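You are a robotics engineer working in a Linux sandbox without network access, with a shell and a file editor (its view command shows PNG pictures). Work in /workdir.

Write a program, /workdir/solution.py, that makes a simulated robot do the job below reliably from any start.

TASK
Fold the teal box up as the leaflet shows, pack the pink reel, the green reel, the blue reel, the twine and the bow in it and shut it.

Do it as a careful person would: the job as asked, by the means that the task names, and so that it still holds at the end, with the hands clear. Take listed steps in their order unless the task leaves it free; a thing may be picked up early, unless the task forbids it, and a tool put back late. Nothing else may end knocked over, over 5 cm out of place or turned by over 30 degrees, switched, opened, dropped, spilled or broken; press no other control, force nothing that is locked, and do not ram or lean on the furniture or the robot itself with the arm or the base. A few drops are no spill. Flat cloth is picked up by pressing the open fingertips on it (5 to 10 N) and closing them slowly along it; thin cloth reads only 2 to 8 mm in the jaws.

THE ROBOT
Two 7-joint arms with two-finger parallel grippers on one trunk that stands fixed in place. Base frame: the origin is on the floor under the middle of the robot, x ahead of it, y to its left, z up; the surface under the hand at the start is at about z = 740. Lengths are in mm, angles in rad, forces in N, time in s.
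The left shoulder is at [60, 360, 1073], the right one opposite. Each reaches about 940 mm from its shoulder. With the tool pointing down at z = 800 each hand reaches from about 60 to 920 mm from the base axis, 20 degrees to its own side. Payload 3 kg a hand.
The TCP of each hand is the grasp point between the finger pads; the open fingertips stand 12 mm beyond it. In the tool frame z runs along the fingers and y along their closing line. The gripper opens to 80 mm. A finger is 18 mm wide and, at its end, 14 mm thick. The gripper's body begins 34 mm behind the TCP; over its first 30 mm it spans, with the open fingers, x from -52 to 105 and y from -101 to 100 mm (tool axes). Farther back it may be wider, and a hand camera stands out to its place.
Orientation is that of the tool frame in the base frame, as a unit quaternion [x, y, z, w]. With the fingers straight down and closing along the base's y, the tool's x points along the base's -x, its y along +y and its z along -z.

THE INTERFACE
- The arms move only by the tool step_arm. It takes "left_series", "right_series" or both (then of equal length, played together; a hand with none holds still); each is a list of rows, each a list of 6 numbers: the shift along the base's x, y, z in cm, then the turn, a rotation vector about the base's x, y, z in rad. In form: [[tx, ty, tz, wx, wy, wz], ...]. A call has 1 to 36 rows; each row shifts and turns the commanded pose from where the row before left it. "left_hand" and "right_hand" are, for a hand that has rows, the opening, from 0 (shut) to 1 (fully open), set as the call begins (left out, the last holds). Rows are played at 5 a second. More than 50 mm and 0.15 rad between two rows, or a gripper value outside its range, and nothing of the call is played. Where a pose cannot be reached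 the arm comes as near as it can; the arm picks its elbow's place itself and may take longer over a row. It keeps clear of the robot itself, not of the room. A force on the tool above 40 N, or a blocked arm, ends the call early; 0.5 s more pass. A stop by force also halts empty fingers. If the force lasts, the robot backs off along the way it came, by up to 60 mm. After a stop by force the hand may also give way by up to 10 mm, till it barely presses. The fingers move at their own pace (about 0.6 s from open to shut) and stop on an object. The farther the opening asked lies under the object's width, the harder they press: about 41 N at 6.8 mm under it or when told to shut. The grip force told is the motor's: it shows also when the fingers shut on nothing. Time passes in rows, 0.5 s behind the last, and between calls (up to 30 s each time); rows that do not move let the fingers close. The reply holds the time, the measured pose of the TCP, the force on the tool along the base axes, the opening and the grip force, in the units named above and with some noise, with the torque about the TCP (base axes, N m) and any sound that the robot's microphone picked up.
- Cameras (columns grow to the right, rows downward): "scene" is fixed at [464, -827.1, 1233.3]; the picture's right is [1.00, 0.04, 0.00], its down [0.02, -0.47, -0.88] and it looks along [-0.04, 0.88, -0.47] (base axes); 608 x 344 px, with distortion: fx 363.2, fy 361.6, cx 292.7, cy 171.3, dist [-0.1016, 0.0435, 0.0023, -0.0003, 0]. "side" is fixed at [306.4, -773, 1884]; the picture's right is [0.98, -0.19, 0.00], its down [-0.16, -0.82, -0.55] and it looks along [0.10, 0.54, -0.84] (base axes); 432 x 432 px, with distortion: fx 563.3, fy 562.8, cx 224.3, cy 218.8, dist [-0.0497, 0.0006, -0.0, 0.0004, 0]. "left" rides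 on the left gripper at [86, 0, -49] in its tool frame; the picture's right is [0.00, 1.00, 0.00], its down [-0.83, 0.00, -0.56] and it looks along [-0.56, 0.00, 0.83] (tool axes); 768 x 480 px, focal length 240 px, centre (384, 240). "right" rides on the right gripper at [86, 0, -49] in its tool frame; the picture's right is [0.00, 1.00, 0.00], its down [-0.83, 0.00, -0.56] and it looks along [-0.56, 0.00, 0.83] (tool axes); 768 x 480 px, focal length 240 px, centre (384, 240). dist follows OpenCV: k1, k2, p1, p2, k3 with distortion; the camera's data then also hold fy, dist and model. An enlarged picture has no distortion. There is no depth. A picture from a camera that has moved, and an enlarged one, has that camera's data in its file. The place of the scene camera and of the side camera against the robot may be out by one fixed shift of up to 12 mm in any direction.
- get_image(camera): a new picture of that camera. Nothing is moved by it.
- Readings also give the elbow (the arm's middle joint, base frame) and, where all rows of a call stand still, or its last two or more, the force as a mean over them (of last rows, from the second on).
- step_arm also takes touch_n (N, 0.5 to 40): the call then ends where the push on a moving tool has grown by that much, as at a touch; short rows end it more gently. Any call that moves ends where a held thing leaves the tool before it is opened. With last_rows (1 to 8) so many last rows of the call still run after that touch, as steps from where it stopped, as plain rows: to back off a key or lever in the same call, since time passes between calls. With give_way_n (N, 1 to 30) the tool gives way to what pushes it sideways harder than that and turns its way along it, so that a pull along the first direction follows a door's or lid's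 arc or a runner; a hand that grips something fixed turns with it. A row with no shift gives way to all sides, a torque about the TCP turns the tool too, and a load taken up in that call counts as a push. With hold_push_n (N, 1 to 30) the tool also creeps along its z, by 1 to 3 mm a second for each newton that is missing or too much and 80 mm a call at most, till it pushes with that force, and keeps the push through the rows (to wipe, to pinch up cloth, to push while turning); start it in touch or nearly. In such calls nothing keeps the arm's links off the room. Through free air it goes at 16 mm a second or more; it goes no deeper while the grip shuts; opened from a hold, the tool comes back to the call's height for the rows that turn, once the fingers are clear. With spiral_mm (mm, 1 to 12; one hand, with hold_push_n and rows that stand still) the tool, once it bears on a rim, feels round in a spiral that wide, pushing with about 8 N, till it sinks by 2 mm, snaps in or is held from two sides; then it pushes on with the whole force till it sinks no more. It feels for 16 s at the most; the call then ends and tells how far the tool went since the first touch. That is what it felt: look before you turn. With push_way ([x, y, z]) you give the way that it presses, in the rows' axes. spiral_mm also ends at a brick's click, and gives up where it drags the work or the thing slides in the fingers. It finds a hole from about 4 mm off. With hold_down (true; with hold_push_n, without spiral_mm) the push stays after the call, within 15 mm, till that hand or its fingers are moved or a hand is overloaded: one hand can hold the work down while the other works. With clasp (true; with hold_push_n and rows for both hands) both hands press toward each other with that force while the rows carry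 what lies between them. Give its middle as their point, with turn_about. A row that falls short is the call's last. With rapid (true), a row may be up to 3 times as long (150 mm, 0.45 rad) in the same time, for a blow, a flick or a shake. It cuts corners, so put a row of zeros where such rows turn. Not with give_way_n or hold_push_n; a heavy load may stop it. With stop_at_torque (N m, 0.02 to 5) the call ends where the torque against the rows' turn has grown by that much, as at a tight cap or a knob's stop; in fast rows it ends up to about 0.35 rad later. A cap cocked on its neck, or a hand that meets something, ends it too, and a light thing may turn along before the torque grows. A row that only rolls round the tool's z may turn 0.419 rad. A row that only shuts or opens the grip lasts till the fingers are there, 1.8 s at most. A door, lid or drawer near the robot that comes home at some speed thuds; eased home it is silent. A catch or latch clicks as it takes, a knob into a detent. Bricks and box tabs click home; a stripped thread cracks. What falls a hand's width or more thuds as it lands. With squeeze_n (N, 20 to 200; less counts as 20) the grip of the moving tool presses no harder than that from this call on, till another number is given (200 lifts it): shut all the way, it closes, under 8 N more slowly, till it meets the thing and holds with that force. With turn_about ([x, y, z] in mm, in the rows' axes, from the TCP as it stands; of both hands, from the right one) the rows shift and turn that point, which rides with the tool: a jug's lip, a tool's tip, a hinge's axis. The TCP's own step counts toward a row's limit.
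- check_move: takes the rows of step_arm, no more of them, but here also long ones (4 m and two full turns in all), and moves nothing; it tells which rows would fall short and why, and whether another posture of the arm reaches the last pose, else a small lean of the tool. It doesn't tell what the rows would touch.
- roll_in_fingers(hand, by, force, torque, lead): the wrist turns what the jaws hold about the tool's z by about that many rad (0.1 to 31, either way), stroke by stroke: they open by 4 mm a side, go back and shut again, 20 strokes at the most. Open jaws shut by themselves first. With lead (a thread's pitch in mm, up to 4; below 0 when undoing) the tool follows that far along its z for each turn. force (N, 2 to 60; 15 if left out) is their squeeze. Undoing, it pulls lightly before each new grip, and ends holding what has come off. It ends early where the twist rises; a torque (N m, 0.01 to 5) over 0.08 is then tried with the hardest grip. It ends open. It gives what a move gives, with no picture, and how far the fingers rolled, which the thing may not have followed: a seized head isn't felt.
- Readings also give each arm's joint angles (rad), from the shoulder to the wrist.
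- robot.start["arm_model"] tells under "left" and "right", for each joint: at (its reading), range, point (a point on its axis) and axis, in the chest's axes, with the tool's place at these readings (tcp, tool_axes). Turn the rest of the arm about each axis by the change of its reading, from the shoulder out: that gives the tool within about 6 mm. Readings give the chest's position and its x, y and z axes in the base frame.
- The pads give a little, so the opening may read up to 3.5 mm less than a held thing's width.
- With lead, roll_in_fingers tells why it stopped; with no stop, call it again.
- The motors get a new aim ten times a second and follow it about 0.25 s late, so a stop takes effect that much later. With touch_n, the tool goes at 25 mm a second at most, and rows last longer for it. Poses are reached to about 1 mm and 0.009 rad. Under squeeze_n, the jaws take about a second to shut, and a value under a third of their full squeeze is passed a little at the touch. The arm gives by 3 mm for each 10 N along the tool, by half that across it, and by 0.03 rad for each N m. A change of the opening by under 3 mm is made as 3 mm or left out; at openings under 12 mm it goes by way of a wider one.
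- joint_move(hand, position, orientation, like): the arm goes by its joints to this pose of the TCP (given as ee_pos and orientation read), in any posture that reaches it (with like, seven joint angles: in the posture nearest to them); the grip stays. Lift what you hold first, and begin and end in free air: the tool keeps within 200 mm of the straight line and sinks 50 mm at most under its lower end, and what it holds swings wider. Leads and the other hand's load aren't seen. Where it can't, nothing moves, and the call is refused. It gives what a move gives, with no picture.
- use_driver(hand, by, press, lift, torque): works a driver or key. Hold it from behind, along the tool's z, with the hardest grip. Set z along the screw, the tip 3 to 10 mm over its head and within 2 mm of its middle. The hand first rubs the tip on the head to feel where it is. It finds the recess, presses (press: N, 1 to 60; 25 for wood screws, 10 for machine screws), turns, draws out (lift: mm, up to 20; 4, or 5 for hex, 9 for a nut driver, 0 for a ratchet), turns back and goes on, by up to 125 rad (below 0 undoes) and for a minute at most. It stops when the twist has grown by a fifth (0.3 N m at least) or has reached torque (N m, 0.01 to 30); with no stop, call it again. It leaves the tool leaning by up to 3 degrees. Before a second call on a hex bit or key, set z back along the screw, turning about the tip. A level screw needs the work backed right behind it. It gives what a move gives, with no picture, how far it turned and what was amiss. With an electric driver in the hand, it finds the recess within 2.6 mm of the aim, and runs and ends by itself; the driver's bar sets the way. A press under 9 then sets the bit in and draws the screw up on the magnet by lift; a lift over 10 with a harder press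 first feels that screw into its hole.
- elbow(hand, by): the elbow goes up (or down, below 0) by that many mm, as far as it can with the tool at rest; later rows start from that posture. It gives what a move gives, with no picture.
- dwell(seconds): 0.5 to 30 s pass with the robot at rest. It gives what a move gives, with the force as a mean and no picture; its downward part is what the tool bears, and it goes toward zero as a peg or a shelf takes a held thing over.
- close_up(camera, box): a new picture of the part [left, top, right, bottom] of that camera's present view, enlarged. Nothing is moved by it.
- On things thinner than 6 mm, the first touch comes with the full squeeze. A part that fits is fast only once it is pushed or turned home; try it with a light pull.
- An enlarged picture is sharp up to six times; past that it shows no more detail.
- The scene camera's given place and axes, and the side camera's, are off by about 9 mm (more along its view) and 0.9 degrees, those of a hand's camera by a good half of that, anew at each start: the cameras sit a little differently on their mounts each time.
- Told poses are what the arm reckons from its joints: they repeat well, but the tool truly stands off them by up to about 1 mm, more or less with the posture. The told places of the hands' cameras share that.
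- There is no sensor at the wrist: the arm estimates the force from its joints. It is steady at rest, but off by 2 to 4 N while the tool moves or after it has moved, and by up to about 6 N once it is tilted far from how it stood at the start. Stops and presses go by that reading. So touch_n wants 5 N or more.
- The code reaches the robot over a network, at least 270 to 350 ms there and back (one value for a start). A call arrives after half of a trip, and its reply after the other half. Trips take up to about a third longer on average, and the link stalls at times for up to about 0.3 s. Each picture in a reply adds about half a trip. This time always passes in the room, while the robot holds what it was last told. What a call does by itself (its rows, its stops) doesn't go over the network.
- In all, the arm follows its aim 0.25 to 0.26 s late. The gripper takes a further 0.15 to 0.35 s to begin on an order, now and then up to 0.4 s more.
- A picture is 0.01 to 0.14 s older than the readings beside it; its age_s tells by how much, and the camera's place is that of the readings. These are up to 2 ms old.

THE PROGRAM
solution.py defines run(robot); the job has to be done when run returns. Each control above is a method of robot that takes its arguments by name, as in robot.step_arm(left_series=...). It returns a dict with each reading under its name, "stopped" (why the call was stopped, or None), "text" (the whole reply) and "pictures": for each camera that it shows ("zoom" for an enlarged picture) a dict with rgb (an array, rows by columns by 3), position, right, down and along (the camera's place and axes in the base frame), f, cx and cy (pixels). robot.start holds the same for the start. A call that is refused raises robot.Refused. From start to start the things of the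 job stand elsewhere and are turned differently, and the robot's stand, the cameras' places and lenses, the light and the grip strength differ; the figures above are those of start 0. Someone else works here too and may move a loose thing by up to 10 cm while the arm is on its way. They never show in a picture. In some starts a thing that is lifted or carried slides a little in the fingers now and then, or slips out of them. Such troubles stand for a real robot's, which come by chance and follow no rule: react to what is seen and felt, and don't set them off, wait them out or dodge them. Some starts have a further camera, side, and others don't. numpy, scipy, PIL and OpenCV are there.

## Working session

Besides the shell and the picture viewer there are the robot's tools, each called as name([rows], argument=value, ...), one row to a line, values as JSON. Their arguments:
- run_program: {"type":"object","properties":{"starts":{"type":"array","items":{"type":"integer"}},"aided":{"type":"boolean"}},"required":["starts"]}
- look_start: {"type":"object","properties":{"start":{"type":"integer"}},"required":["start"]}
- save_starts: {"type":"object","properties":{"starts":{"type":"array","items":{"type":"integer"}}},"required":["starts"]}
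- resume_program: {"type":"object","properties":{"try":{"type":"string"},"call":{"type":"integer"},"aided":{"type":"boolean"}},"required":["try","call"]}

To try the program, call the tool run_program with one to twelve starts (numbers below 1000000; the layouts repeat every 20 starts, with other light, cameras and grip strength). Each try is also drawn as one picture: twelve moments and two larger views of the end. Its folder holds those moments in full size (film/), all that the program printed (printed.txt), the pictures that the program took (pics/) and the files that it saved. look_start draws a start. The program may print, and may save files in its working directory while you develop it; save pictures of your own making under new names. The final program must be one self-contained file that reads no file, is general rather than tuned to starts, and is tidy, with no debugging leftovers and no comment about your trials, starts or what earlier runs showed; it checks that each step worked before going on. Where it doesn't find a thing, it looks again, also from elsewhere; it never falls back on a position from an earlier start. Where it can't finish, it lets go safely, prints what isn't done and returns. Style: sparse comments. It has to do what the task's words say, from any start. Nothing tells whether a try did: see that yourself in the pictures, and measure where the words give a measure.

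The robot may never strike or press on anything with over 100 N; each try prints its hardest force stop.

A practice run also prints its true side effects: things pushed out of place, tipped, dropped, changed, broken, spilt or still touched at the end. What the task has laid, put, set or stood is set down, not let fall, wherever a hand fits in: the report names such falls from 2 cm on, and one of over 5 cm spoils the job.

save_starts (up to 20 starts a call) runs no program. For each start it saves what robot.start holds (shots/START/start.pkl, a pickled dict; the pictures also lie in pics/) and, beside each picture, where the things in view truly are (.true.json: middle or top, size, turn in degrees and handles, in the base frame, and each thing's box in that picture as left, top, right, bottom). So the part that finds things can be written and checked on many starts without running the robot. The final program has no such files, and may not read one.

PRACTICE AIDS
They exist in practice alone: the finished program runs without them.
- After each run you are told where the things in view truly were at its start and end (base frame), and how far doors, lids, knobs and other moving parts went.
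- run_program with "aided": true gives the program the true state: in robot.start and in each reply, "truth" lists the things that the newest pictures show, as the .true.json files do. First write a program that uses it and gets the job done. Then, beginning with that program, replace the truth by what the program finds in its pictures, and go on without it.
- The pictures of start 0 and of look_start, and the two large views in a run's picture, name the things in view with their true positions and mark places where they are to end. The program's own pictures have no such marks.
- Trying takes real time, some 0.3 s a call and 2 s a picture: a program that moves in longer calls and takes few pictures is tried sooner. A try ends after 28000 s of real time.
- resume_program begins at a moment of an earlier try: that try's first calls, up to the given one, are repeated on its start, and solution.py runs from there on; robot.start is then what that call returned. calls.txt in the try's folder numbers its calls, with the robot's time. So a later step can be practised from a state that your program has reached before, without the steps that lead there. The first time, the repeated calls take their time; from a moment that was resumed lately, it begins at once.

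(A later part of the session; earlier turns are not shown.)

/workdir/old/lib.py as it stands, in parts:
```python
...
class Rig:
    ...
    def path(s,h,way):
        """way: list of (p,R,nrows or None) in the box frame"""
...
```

View /workdir/pics/m.png

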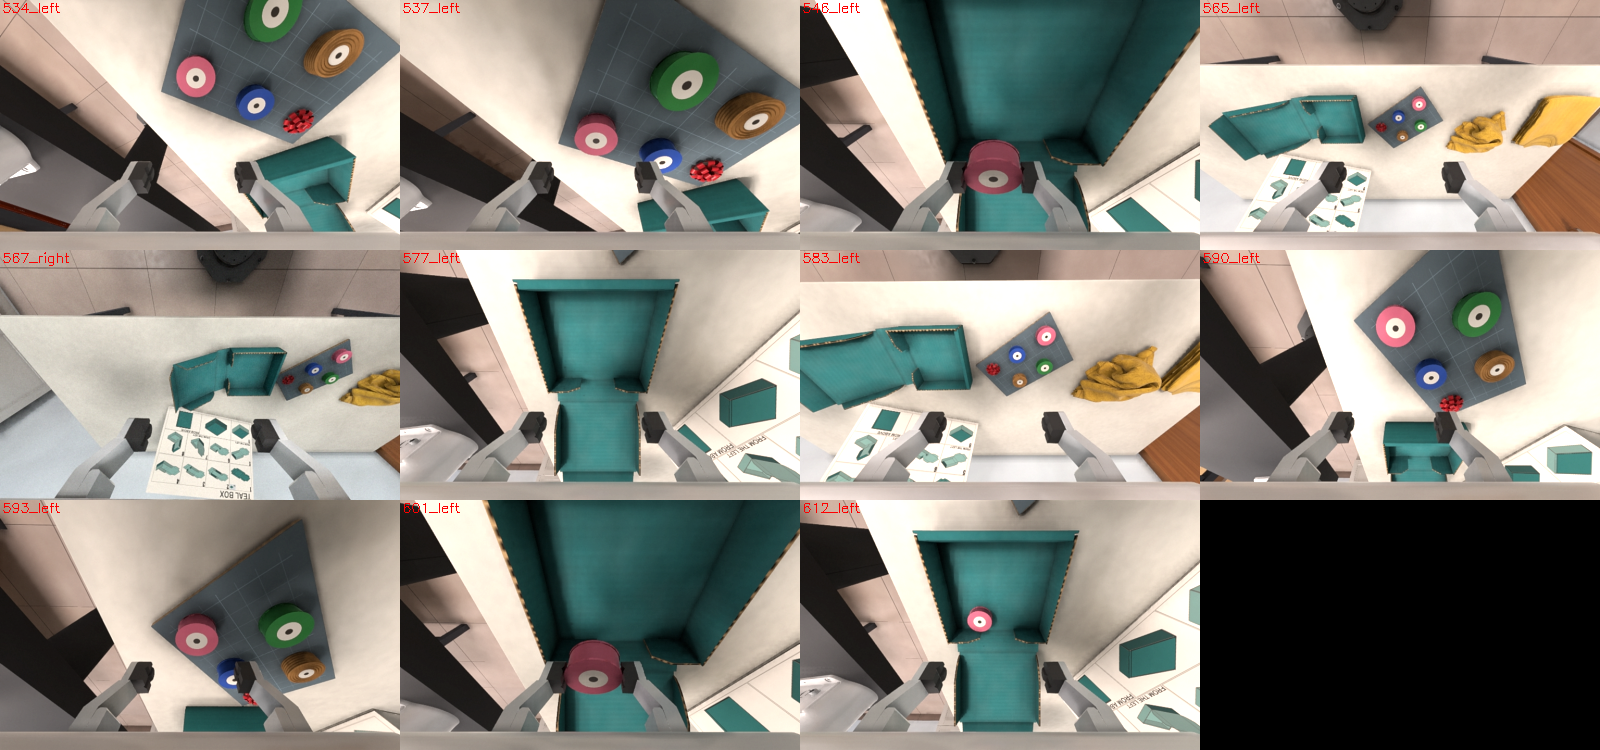

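run_program(starts=[14017,15019,16001,17000,18006,19013])

```text
start 14017: the program ran to its end; ended at 1712 s after 773 calls; force stops 1, the hardest at 40 N; side effects: none; picture: runs/093_start14017/film.png
truly, at the start (base frame, mm): teal box middle [420.0, -117.0, 741.0], turned 176.0 degrees; pink reel middle [501.0, 191.0, 757.0], turned -78.0 degrees; teal box inside top [419.0, -119.0, 743.0], turned 176.0 degrees; green reel middle [526.0, 278.0, 757.0], turned -78.0 degrees; blue reel middle [583.0, 208.0, 757.0], turned -78.0 degrees; twine middle [608.0, 295.0, 757.0], turned -78.0 degrees; bow middle [666.0, 225.0, 757.0], turned -78.0 degrees; box leaflet middle [674.0, -229.0, 873.0], turned -88.0 degrees; gift wrap work board middle [575.0, 247.0, 744.0], turned -78.0 degrees; teal box left back ear middle [522.0, -229.0, 741.0], turned to 0.0 degrees (shut 90.0, open 0.0); teal box left side middle [529.0, -125.0, 741.0], turned to 0.0 degrees (shut 90.0, open 0.0); yellow t-shirt middle [502.0, 559.0, 770.0], its own corners (two of the hem, then the upper outer ends) [[471.0, 546.0, 751.0], [496.0, 542.0, 741.0], [561.0, 474.0, 741.0], [478.0, 659.0, 742.0]], the middle of its top edge [547.0, 576.0, 742.0], 22% lying open; teal box left lid wing middle [505.0, -332.0, 741.0], turned to 0.0 degrees (shut 90.0, open 0.0); teal box left front ear middle [537.0, -18.0, 741.0], turned to -0.0 degrees (shut 90.0, open 0.0); teal box back wall middle [412.0, -222.0, 741.0], turned to -0.0 degrees (shut 90.0, open 0.0); teal box lid middle [406.0, -322.0, 741.0], turned to 0.0 degrees (shut 90.0, open 0.0)
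truly, at the end (base frame, mm): teal box middle [437.0, -116.0, 741.0], turned -179.0 degrees; pink reel middle [405.0, -164.0, 752.0], turned -64.0 degrees; teal box inside top [437.0, -118.0, 743.0], turned -179.0 degrees; green reel middle [466.0, -170.0, 752.0], turned -47.0 degrees; blue reel middle [384.0, -108.0, 752.0], turned -78.0 degrees; twine middle [488.0, -107.0, 752.0], turned -78.0 degrees; bow middle [436.0, -77.0, 752.0], turned -79.0 degrees; teal box wall top middle [436.0, -38.0, 789.0], turned to 82.4 degrees (shut 90.0, open 0.0); teal box right front ear middle [379.0, -38.0, 765.0], turned to 89.6 degrees (shut 90.0, open 0.0); teal box lid middle [437.0, -123.0, 787.0], turned to 93.9 degrees (shut 90.0, open 0.0); teal box inner wall middle [436.0, -41.0, 766.0], turned to 96.6 degrees (shut 90.0, open 0.0); teal box lid flap middle [436.0, -46.0, 766.0], turned to 85.8 degrees (shut 90.0, open 0.0); teal box front wall middle [436.0, -34.0, 765.0], turned to 89.4 degrees (shut 90.0, open 0.0); teal box right lid wing middle [356.0, -122.0, 769.0], turned to 93.4 degrees (shut 90.0, open 0.0); teal box right side middle [351.0, -117.0, 765.0], turned to 89.4 degrees (shut 90.0, open 0.0); teal box left front ear middle [494.0, -37.0, 765.0], turned to 89.6 degrees (shut 90.0, open 0.0)
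truly, parts that move: teal box left back ear turns from 90 (shut) to 0 (open) degrees: 0 at the start, -74.6 to 171.4 on the way, 89.6 at the end; teal box left side turns from 90 (shut) to 0 (open) degrees: 0 at the start, 0 to 160 on the way, 88.8 at the end; teal box left lid wing turns from 90 (shut) to 0 (open) degrees: 0 at the start, 0 to 172 on the way, 94.2 at the end; teal box left front ear turns from 90 (shut) to 0 (open) degrees: -0 at the start, -74.7 to 170 on the way, 89.6 at the end; teal box back wall turns from 90 (shut) to 0 (open) degrees: -0 at the start, -1.4 to 90.6 on the way, 87.4 at the end; teal box lid turns from 90 (shut) to 0 (open) degrees: 0 at the start, 0 to 93.9 on the way, 93.9 at the end; teal box right back ear turns from 90 (shut) to 0 (open) degrees: 0 at the start, -71.6 to 170.8 on the way, 89.6 at the end; teal box right side turns from 90 (shut) to 0 (open) degrees: 0 at the start, 0 to 159.3 on the way, 89.4 at the end
Looking again: a hand met more force than it should
The box is folded, packed and shut.

start 15019: the program ran to its end; ended at 1736 s after 809 calls; force stops 0; side effects: none; picture: runs/093_start15019/film.png
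truly, at the start (base frame, mm): teal box middle [437.0, -295.0, 741.0], turned 166.0 degrees; pink reel middle [330.0, 28.0, 757.0], turned -109.0 degrees; teal box inside top [436.0, -297.0, 743.0], turned 166.0 degrees; green reel middle [395.0, 90.0, 757.0], turned -109.0 degrees; blue reel middle [409.0, 1.0, 757.0], turned -109.0 degrees; twine middle [475.0, 64.0, 757.0], turned -109.0 degrees; bow middle [489.0, -26.0, 757.0], turned -109.0 degrees; box leaflet middle [743.0, -363.0, 873.0], turned -99.0 degrees; teal box left side middle [544.0, -321.0, 741.0], turned to 0.0 degrees (shut 90.0, open 0.0); teal box left back ear middle [519.0, -423.0, 741.0], turned to 0.0 degrees (shut 90.0, open 0.0); teal box left front ear middle [569.0, -217.0, 741.0], turned to -0.0 degrees (shut 90.0, open 0.0); teal box back wall middle [412.0, -398.0, 741.0], turned to -0.0 degrees (shut 90.0, open 0.0); teal box left lid wing middle [484.0, -521.0, 741.0], turned to 0.0 degrees (shut 90.0, open 0.0); teal box front wall middle [462.0, -193.0, 741.0], turned to -0.0 degrees (shut 90.0, open 0.0); teal box lid middle [388.0, -495.0, 741.0], turned to 0.0 degrees (shut 90.0, open 0.0); teal box wall top middle [468.0, -167.0, 741.0], turned to -0.0 degrees (shut 90.0, open 0.0)
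truly, at the end (base frame, mm): teal box middle [499.0, -172.0, 741.0], turned 174.0 degrees; pink reel middle [461.0, -219.0, 752.0], turned -122.0 degrees; teal box inside top [499.0, -174.0, 743.0], turned 174.0 degrees; green reel middle [527.0, -225.0, 752.0], turned -135.0 degrees; blue reel middle [448.0, -156.0, 752.0], turned -120.0 degrees; twine middle [553.0, -167.0, 752.0], turned -120.0 degrees; bow middle [505.0, -134.0, 752.0], turned -120.0 degrees; teal box wall top middle [508.0, -94.0, 789.0], turned to 83.1 degrees (shut 90.0, open 0.0); teal box lid middle [499.0, -179.0, 787.0], turned to 94.0 degrees (shut 90.0, open 0.0); teal box right front ear middle [450.0, -88.0, 765.0], turned to 89.6 degrees (shut 90.0, open 0.0); teal box inner wall middle [507.0, -98.0, 766.0], turned to 96.0 degrees (shut 90.0, open 0.0); teal box lid flap middle [507.0, -102.0, 766.0], turned to 85.7 degrees (shut 90.0, open 0.0); teal box front wall middle [508.0, -91.0, 765.0], turned to 89.4 degrees (shut 90.0, open 0.0); teal box right lid wing middle [418.0, -168.0, 768.0], turned to 92.8 degrees (shut 90.0, open 0.0); teal box right side middle [413.0, -163.0, 765.0], turned to 89.7 degrees (shut 90.0, open 0.0); teal box left front ear middle [565.0, -100.0, 765.0], turned to 89.6 degrees (shut 90.0, open 0.0)
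truly, parts that move: teal box left side turns from 90 (shut) to 0 (open) degrees: 0 at the start, 0 to 160 on the way, 88.9 at the end; teal box left back ear turns from 90 (shut) to 0 (open) degrees: 0 at the start, -74.6 to 171.7 on the way, 89.6 at the end; teal box left front ear turns from 90 (shut) to 0 (open) degrees: -0 at the start, -74.7 to 171.4 on the way, 89.6 at the end; teal box back wall turns from 90 (shut) to 0 (open) degrees: -0 at the start, -1.6 to 90.6 on the way, 87.4 at the end; teal box left lid wing turns from 90 (shut) to 0 (open) degrees: 0 at the start, 0 to 172 on the way, 94.3 at the end; teal box front wall turns from 90 (shut) to 0 (open) degrees: -0 at the start, -0 to 90.8 on the way, 89.4 at the end; teal box lid turns from 90 (shut) to 0 (open) degrees: 0 at the start, 0 to 94 on the way, 94 at the end; teal box wall top turns from 90 (shut) to 0 (open) degrees: -0 at the start, -0 to 98.5 on the way, 83.1 at the end
The box is folded, packed and shut.

start 16001: the program ran to its end; ended at 1600 s after 701 calls; force stops 0; side effects: none; picture: runs/093_start16001/film.png
truly, at the start (base frame, mm): teal box middle [550.0, -258.0, 741.0], turned -174.0 degrees; pink reel middle [739.0, -33.0, 757.0], turned -8.0 degrees; teal box inside top [550.0, -260.0, 743.0], turned -174.0 degrees; green reel middle [666.0, 19.0, 757.0], turned -8.0 degrees; blue reel middle [751.0, 50.0, 757.0], turned -8.0 degrees; twine middle [677.0, 102.0, 757.0], turned -8.0 degrees; bow middle [762.0, 133.0, 757.0], turned -8.0 degrees; teal box front wall middle [539.0, -153.0, 741.0], turned to -0.0 degrees (shut 90.0, open 0.0); teal box left side middle [660.0, -247.0, 741.0], turned to 0.0 degrees (shut 90.0, open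 0.0); teal box wall top middle [536.0, -127.0, 741.0], turned to -0.0 degrees (shut 90.0, open 0.0); teal box back wall middle [561.0, -363.0, 741.0], turned to -0.0 degrees (shut 90.0, open 0.0); teal box left front ear middle [648.0, -140.0, 741.0], turned to -0.0 degrees (shut 90.0, open 0.0); teal box right side middle [440.0, -269.0, 741.0], turned to 0.0 degrees (shut 90.0, open 0.0); teal box inner wall middle [533.0, -100.0, 741.0], turned to 0.0 degrees (shut 90.0, open 0.0); teal box left back ear middle [670.0, -351.0, 741.0], turned to 0.0 degrees (shut 90.0, open 0.0); teal box right front ear middle [429.0, -163.0, 741.0], turned to -0.0 degrees (shut 90.0, open 0.0)
truly, at the end (base frame, mm): teal box middle [515.0, -92.0, 741.0], turned -169.0 degrees; pink reel middle [493.0, -147.0, 752.0], turned -37.0 degrees; teal box inside top [515.0, -94.0, 743.0], turned -169.0 degrees; green reel middle [556.0, -133.0, 752.0], turned 22.0 degrees; blue reel middle [462.0, -92.0, 752.0], turned -8.0 degrees; twine middle [563.0, -72.0, 752.0], turned -8.0 degrees; bow middle [506.0, -54.0, 752.0], turned -8.0 degrees; teal box wall top middle [500.0, -15.0, 789.0], turned to 81.7 degrees (shut 90.0, open 0.0); teal box right front ear middle [443.0, -27.0, 765.0], turned to 89.6 degrees (shut 90.0, open 0.0); teal box lid middle [516.0, -99.0, 786.0], turned to 94.5 degrees (shut 90.0, open 0.0); teal box inner wall middle [500.0, -19.0, 766.0], turned to 97.4 degrees (shut 90.0, open 0.0); teal box front wall middle [499.0, -12.0, 765.0], turned to 89.5 degrees (shut 90.0, open 0.0); teal box lid flap middle [501.0, -24.0, 764.0], turned to 85.2 degrees (shut 90.0, open 0.0); teal box right lid wing middle [436.0, -113.0, 768.0], turned to 93.0 degrees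 (shut 90.0, open 0.0); teal box right side middle [430.0, -109.0, 765.0], turned to 89.5 degrees (shut 90.0, open 0.0); teal box left front ear middle [556.0, -4.0, 765.0], turned to 89.6 degrees (shut 90.0, open 0.0)
truly, parts that move: teal box front wall turns from 90 (shut) to 0 (open) degrees: -0 at the start, -0 to 90.8 on the way, 89.5 at the end; teal box left side turns from 90 (shut) to 0 (open) degrees: 0 at the start, 0 to 154.6 on the way, 88.8 at the end; teal box wall top turns from 90 (shut) to 0 (open) degrees: -0 at the start, -0 to 98.3 on the way, 81.7 at the end; teal box back wall turns from 90 (shut) to 0 (open) degrees: -0 at the start, -1.7 to 90.6 on the way, 87.4 at the end; teal box left front ear turns from 90 (shut) to 0 (open) degrees: -0 at the start, -54.5 to 170.7 on the way, 89.6 at the end; teal box right side turns from 90 (shut) to 0 (open) degrees: 0 at the start, 0 to 158.6 on the way, 89.5 at the end; teal box inner wall turns from 90 (shut) to 0 (open) degrees: 0 at the start, 0 to 106.4 on the way, 97.4 at the end; teal box left back ear turns from 90 (shut) to 0 (open) degrees: 0 at the start, -54.5 to 171.5 on the way, 89.7 at the end
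The box is folded, packed and shut.

start 17000: the program ran to its end; ended at 1496 s after 662 calls; force stops 0; side effects: none; picture: runs/093_start17000/film.png
truly, at the start (base frame, mm): teal box middle [425.0, -58.0, 741.0], turned -162.0 degrees; pink reel middle [356.0, 350.0, 757.0], turned -168.0 degrees; teal box inside top [425.0, -59.0, 743.0], turned -162.0 degrees; green reel middle [443.0, 326.0, 757.0], turned -168.0 degrees; blue reel middle [373.0, 268.0, 757.0], turned -168.0 degrees; twine middle [460.0, 243.0, 757.0], turned -168.0 degrees; bow middle [391.0, 186.0, 757.0], turned -168.0 degrees; box leaflet middle [735.0, 32.0, 873.0], turned -72.0 degrees; yellow t-shirt middle [502.0, 609.0, 770.0], its own corners (two of the hem, then the upper outer ends) [[471.0, 596.0, 751.0], [496.0, 592.0, 741.0], [561.0, 524.0, 741.0], [478.0, 709.0, 742.0]], the middle of its top edge [547.0, 626.0, 742.0], 22% lying open; teal box left side middle [529.0, -23.0, 741.0], turned to 0.0 degrees (shut 90.0, open 0.0); teal box left front ear middle [495.0, 79.0, 741.0], turned to -0.0 degrees (shut 90.0, open 0.0); teal box left back ear middle [562.0, -123.0, 741.0], turned to 0.0 degrees (shut 90.0, open 0.0); teal box front wall middle [392.0, 42.0, 741.0], turned to -0.0 degrees (shut 90.0, open 0.0); teal box wall top middle [383.0, 68.0, 741.0], turned to -0.0 degrees (shut 90.0, open 0.0); teal box back wall middle [458.0, -158.0, 741.0], turned to -0.0 degrees (shut 90.0, open 0.0); teal box inner wall middle [375.0, 93.0, 741.0], turned to 0.0 degrees (shut 90.0, open 0.0)
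truly, at the end (base frame, mm): teal box middle [520.0, -113.0, 741.0], turned -175.0 degrees; pink reel middle [491.0, -163.0, 752.0], turned -168.0 degrees; teal box inside top [521.0, -115.0, 743.0], turned -175.0 degrees; green reel middle [559.0, -159.0, 752.0], turned -168.0 degrees; blue reel middle [469.0, -106.0, 752.0], turned -153.0 degrees; twine middle [571.0, -97.0, 752.0], turned -169.0 degrees; bow middle [517.0, -74.0, 752.0], turned -168.0 degrees; teal box wall top middle [513.0, -35.0, 789.0], turned to 81.4 degrees (shut 90.0, open 0.0); teal box right front ear middle [456.0, -40.0, 765.0], turned to 89.6 degrees (shut 90.0, open 0.0); teal box lid middle [521.0, -120.0, 786.0], turned to 94.3 degrees (shut 90.0, open 0.0); teal box inner wall middle [513.0, -39.0, 766.0], turned to 97.6 degrees (shut 90.0, open 0.0); teal box front wall middle [513.0, -32.0, 765.0], turned to 89.4 degrees (shut 90.0, open 0.0); teal box lid flap middle [514.0, -43.0, 765.0], turned to 85.4 degrees (shut 90.0, open 0.0); teal box right lid wing middle [440.0, -125.0, 768.0], turned to 92.6 degrees (shut 90.0, open 0.0); teal box right side middle [434.0, -121.0, 765.0], turned to 89.5 degrees (shut 90.0, open 0.0); teal box left front ear middle [570.0, -30.0, 765.0], turned to 89.6 degrees (shut 90.0, open 0.0)
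truly, parts that move: teal box left side turns from 90 (shut) to 0 (open) degrees: 0 at the start, 0 to 157.7 on the way, 88.8 at the end; teal box left front ear turns from 90 (shut) to 0 (open) degrees: -0 at the start, -64.8 to 170.5 on the way, 89.6 at the end; teal box left back ear turns from 90 (shut) to 0 (open) degrees: 0 at the start, -64.8 to 171.5 on the way, 89.6 at the end; teal box front wall turns from 90 (shut) to 0 (open) degrees: -0 at the start, -0 to 90.8 on the way, 89.4 at the end; teal box wall top turns from 90 (shut) to 0 (open) degrees: -0 at the start, -0 to 98.3 on the way, 81.4 at the end; teal box back wall turns from 90 (shut) to 0 (open) degrees: -0 at the start, -1.5 to 90.6 on the way, 87.4 at the end; teal box inner wall turns from 90 (shut) to 0 (open) degrees: 0 at the start, 0 to 108.8 on the way, 97.6 at the end; teal box right back ear turns from 90 (shut) to 0 (open) degrees: 0 at the start, -67.8 to 170.9 on the way, 89.6 at the end
The box is folded, packed and shut.

start 18006: the program ran to its end; ended at 1436 s after 645 calls; force stops 0; side effects: none; picture: runs/093_start18006/film.png
truly, at the start (base frame, mm): teal box middle [565.0, -247.0, 741.0], turned 141.0 degrees; pink reel middle [465.0, 201.0, 757.0], turned -144.0 degrees; teal box inside top [564.0, -249.0, 743.0], turned 141.0 degrees; green reel middle [555.0, 215.0, 757.0], turned -144.0 degrees; blue reel middle [515.0, 133.0, 757.0], turned -144.0 degrees; twine middle [604.0, 147.0, 757.0], turned -144.0 degrees; bow middle [564.0, 66.0, 757.0], turned -144.0 degrees; teal box right side middle [480.0, -178.0, 741.0], turned to 0.0 degrees (shut 90.0, open 0.0); teal box right front ear middle [548.0, -95.0, 741.0], turned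 to -0.0 degrees (shut 90.0, open 0.0); teal box right back ear middle [414.0, -259.0, 741.0], turned to 0.0 degrees (shut 90.0, open 0.0); teal box front wall middle [632.0, -166.0, 741.0], turned to -0.0 degrees (shut 90.0, open 0.0); teal box back wall middle [499.0, -329.0, 741.0], turned to -0.0 degrees (shut 90.0, open 0.0); teal box wall top middle [649.0, -145.0, 741.0], turned to -0.0 degrees (shut 90.0, open 0.0); gift wrap work board middle [547.0, 157.0, 744.0], turned -144.0 degrees; teal box inner wall middle [665.0, -124.0, 741.0], turned to 0.0 degrees (shut 90.0, open 0.0); teal box right lid wing middle [356.0, -346.0, 741.0], turned to 0.0 degrees (shut 90.0, open 0.0)
truly, at the end (base frame, mm): teal box middle [549.0, -103.0, 741.0], turned -180.0 degrees; pink reel middle [518.0, -154.0, 752.0], turned -115.0 degrees; teal box inside top [549.0, -105.0, 743.0], turned -180.0 degrees; green reel middle [582.0, -155.0, 752.0], turned -144.0 degrees; blue reel middle [497.0, -93.0, 752.0], turned -144.0 degrees; twine middle [602.0, -93.0, 752.0], turned -144.0 degrees; bow middle [551.0, -63.0, 752.0], turned -144.0 degrees; teal box wall top middle [549.0, -24.0, 789.0], turned to 81.8 degrees (shut 90.0, open 0.0); teal box right front ear middle [491.0, -25.0, 765.0], turned to 89.6 degrees (shut 90.0, open 0.0); teal box lid middle [549.0, -110.0, 786.0], turned to 94.1 degrees (shut 90.0, open 0.0); teal box inner wall middle [549.0, -28.0, 766.0], turned to 97.2 degrees (shut 90.0, open 0.0); teal box front wall middle [549.0, -21.0, 765.0], turned to 89.4 degrees (shut 90.0, open 0.0); teal box lid flap middle [549.0, -33.0, 765.0], turned to 85.6 degrees (shut 90.0, open 0.0); teal box right lid wing middle [468.0, -108.0, 768.0], turned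 to 92.8 degrees (shut 90.0, open 0.0); teal box right side middle [463.0, -103.0, 765.0], turned to 89.5 degrees (shut 90.0, open 0.0); teal box left front ear middle [606.0, -24.0, 765.0], turned to 89.6 degrees (shut 90.0, open 0.0)
truly, parts that move: teal box right side turns from 90 (shut) to 0 (open) degrees: 0 at the start, 0 to 158.6 on the way, 89.5 at the end; teal box right front ear turns from 90 (shut) to 0 (open) degrees: -0 at the start, -68.2 to 169.2 on the way, 89.6 at the end; teal box right back ear turns from 90 (shut) to 0 (open) degrees: 0 at the start, -68.2 to 171.1 on the way, 89.6 at the end; teal box front wall turns from 90 (shut) to 0 (open) degrees: -0 at the start, -0 to 90.8 on the way, 89.4 at the end; teal box back wall turns from 90 (shut) to 0 (open) degrees: -0 at the start, -1.3 to 90.6 on the way, 87.4 at the end; teal box wall top turns from 90 (shut) to 0 (open) degrees: -0 at the start, -0 to 98.8 on the way, 81.8 at the end; teal box inner wall turns from 90 (shut) to 0 (open) degrees: 0 at the start, 0 to 107.7 on the way, 97.2 at the end; teal box right lid wing turns from 90 (shut) to 0 (open) degrees: 0 at the start, 0 to 172 on the way, 92.8 at the end
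The box is folded, packed and shut.

start 19013: the program ran to its end; ended at 1497 s after 688 calls; force stops 0; side effects: none; picture: runs/093_start19013/film.png
truly, at the start (base frame, mm): teal box middle [546.0, -307.0, 741.0], turned -163.0 degrees; pink reel middle [670.0, -1.0, 757.0], turned 2.0 degrees; teal box inside top [546.0, -308.0, 743.0], turned -163.0 degrees; green reel middle [589.0, 38.0, 757.0], turned 2.0 degrees; blue reel middle [667.0, 83.0, 757.0], turned 2.0 degrees; twine middle [585.0, 122.0, 757.0], turned 2.0 degrees; bow middle [664.0, 167.0, 757.0], turned 2.0 degrees; teal box back wall middle [576.0, -408.0, 741.0], turned to -0.0 degrees (shut 90.0, open 0.0); teal box left side middle [651.0, -275.0, 741.0], turned to 0.0 degrees (shut 90.0, open 0.0); teal box left back ear middle [681.0, -375.0, 741.0], turned to 0.0 degrees (shut 90.0, open 0.0); teal box right side middle [440.0, -338.0, 741.0], turned to 0.0 degrees (shut 90.0, open 0.0); teal box front wall middle [516.0, -206.0, 741.0], turned to -0.0 degrees (shut 90.0, open 0.0); teal box right back ear middle [471.0, -439.0, 741.0], turned to 0.0 degrees (shut 90.0, open 0.0); yellow t-shirt middle [551.0, 409.0, 770.0], its own corners (two of the hem, then the upper outer ends) [[521.0, 397.0, 751.0], [546.0, 392.0, 741.0], [611.0, 324.0, 741.0], [528.0, 510.0, 742.0]], the middle of its top edge [597.0, 427.0, 742.0], 22% lying open; teal box left front ear middle [620.0, -172.0, 741.0], turned to -0.0 degrees (shut 90.0, open 0.0); teal box wall top middle [508.0, -180.0, 741.0], turned to -0.0 degrees (shut 90.0, open 0.0)
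truly, at the end (base frame, mm): teal box middle [533.0, -152.0, 741.0], turned 180.0 degrees; pink reel middle [500.0, -200.0, 752.0], turned 2.0 degrees; green reel middle [564.0, -205.0, 752.0], turned 2.0 degrees; blue reel middle [482.0, -142.0, 752.0], turned 16.0 degrees; twine middle [586.0, -143.0, 752.0], turned 2.0 degrees; bow middle [533.0, -114.0, 752.0], turned 2.0 degrees; teal box wall top middle [534.0, -74.0, 789.0], turned to 81.6 degrees (shut 90.0, open 0.0); teal box lid middle [533.0, -159.0, 786.0], turned to 94.3 degrees (shut 90.0, open 0.0); teal box inner wall middle [534.0, -78.0, 766.0], turned to 97.4 degrees (shut 90.0, open 0.0); teal box front wall middle [534.0, -71.0, 765.0], turned to 89.4 degrees (shut 90.0, open 0.0); teal box lid flap middle [534.0, -82.0, 765.0], turned to 85.4 degrees (shut 90.0, open 0.0); teal box right lid wing middle [452.0, -157.0, 768.0], turned to 92.8 degrees (shut 90.0, open 0.0); teal box right side middle [447.0, -152.0, 765.0], turned to 89.5 degrees (shut 90.0, open 0.0); teal box left front ear middle [591.0, -74.0, 765.0], turned to 89.6 degrees (shut 90.0, open 0.0); teal box right back ear middle [473.0, -230.0, 765.0], turned to 89.7 degrees (shut 90.0, open 0.0); teal box left lid wing middle [614.0, -157.0, 768.0], turned to 94.1 degrees (shut 90.0, open 0.0)
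truly, parts that move: teal box back wall turns from 90 (shut) to 0 (open) degrees: -0 at the start, -1.6 to 90.6 on the way, 87.4 at the end; teal box left side turns from 90 (shut) to 0 (open) degrees: 0 at the start, 0 to 155.4 on the way, 88.8 at the end; teal box left back ear turns from 90 (shut) to 0 (open) degrees: 0 at the start, -56.9 to 170.7 on the way, 89.7 at the end; teal box right side turns from 90 (shut) to 0 (open) degrees: 0 at the start, 0 to 156.8 on the way, 89.5 at the end; teal box front wall turns from 90 (shut) to 0 (open) degrees: -0 at the start, -0 to 90.8 on the way, 89.4 at the end; teal box right back ear turns from 90 (shut) to 0 (open) degrees: 0 at the start, -62.3 to 170.8 on the way, 89.7 at the end; teal box left front ear turns from 90 (shut) to 0 (open) degrees: -0 at the start, -57 to 170.3 on the way, 89.6 at the end; teal box wall top turns from 90 (shut) to 0 (open) degrees: -0 at the start, -0 to 98.4 on the way, 81.6 at the end
The box is folded, packed and shut.
```

```bash
cd /workdir; md5sum solution.py runs/092_*/solution.py runs/093_*/solution.py | awk '{print $1}' | sort | uniq -c; cat runs/092_*/printed.txt runs/093_*/printed.txt | sort | uniq -c; grep -n -E "open\(|truth|pickle|imwrite|imread|np\.load|np\.save" solution.py; python3 - <<'E'
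import cv2, glob, numpy as np, os
ims=[]
for d in sorted(glob.glob('runs/092_*'))+sorted(glob.glob('runs/093_*')):
    f=sorted(glob.glob(d+'/pics/*_left.png'))[-1]
    im=cv2.imread(f); im=cv2.resize(im,(420,262),interpolation=cv2.INTER_AREA)
    im=np.clip(im*1.3,0,255).astype('u1'); cv2.putText(im,os.path.basename(d),(2,14),0,0.5,(0,0,255),1); ims.append(im)
cv2.imwrite('pics/ends12.png',np.vstack([np.hstack(ims[i:i+4]) for i in range(0,12,4)]))
E
```

```text
     13 49f9b22005ac23967e0d4db5b511eb9d
      2 Looking again: a hand met more force than it should
      1 Looking again: something is in the way
     12 The box is folded, packed and shut.
```

View /workdir/pics/ends12.png

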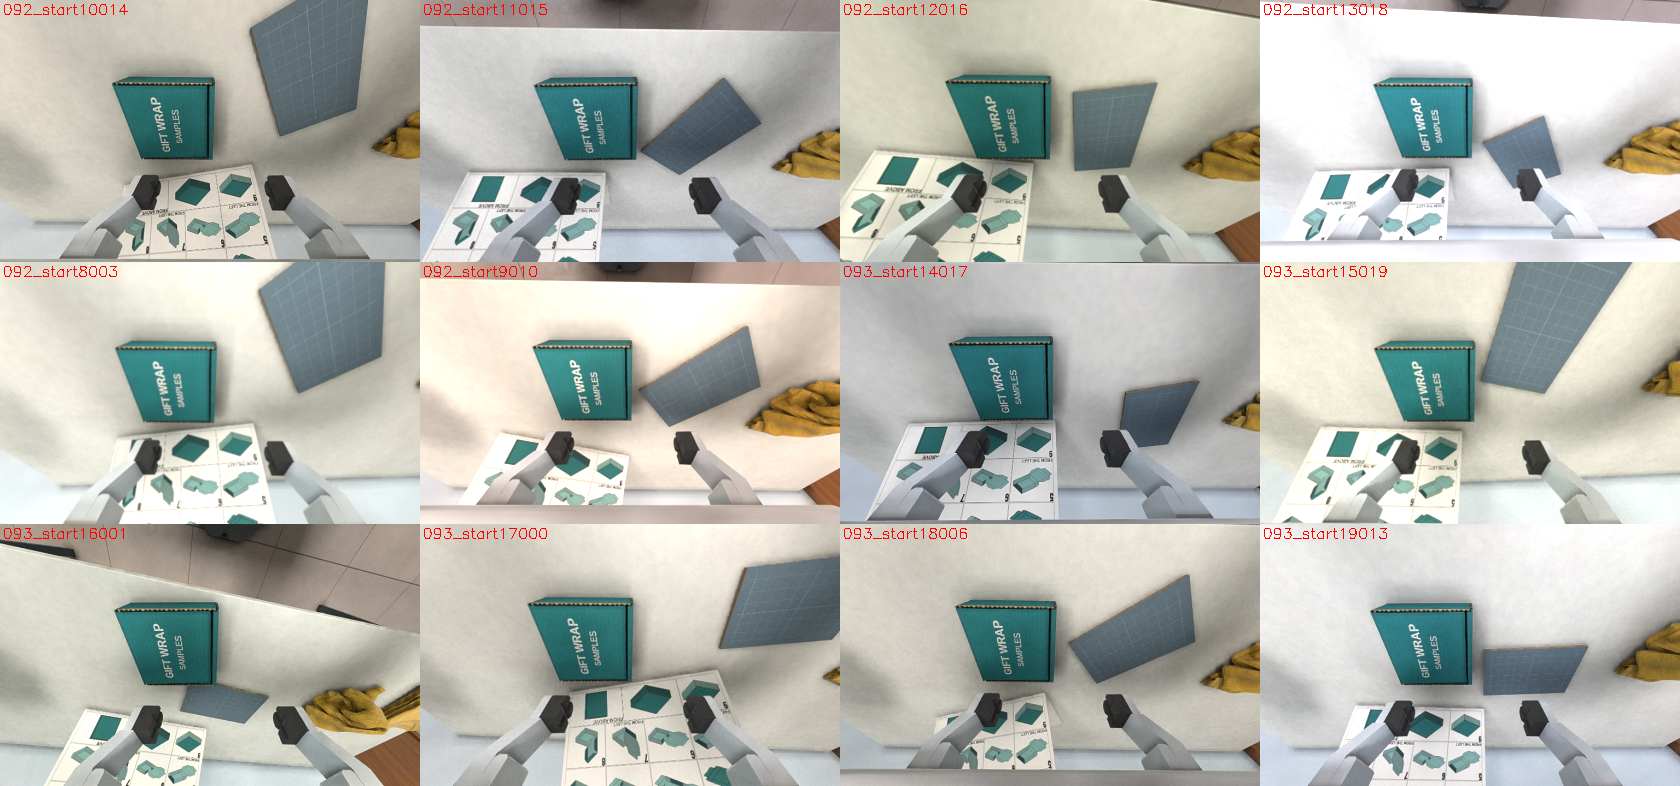

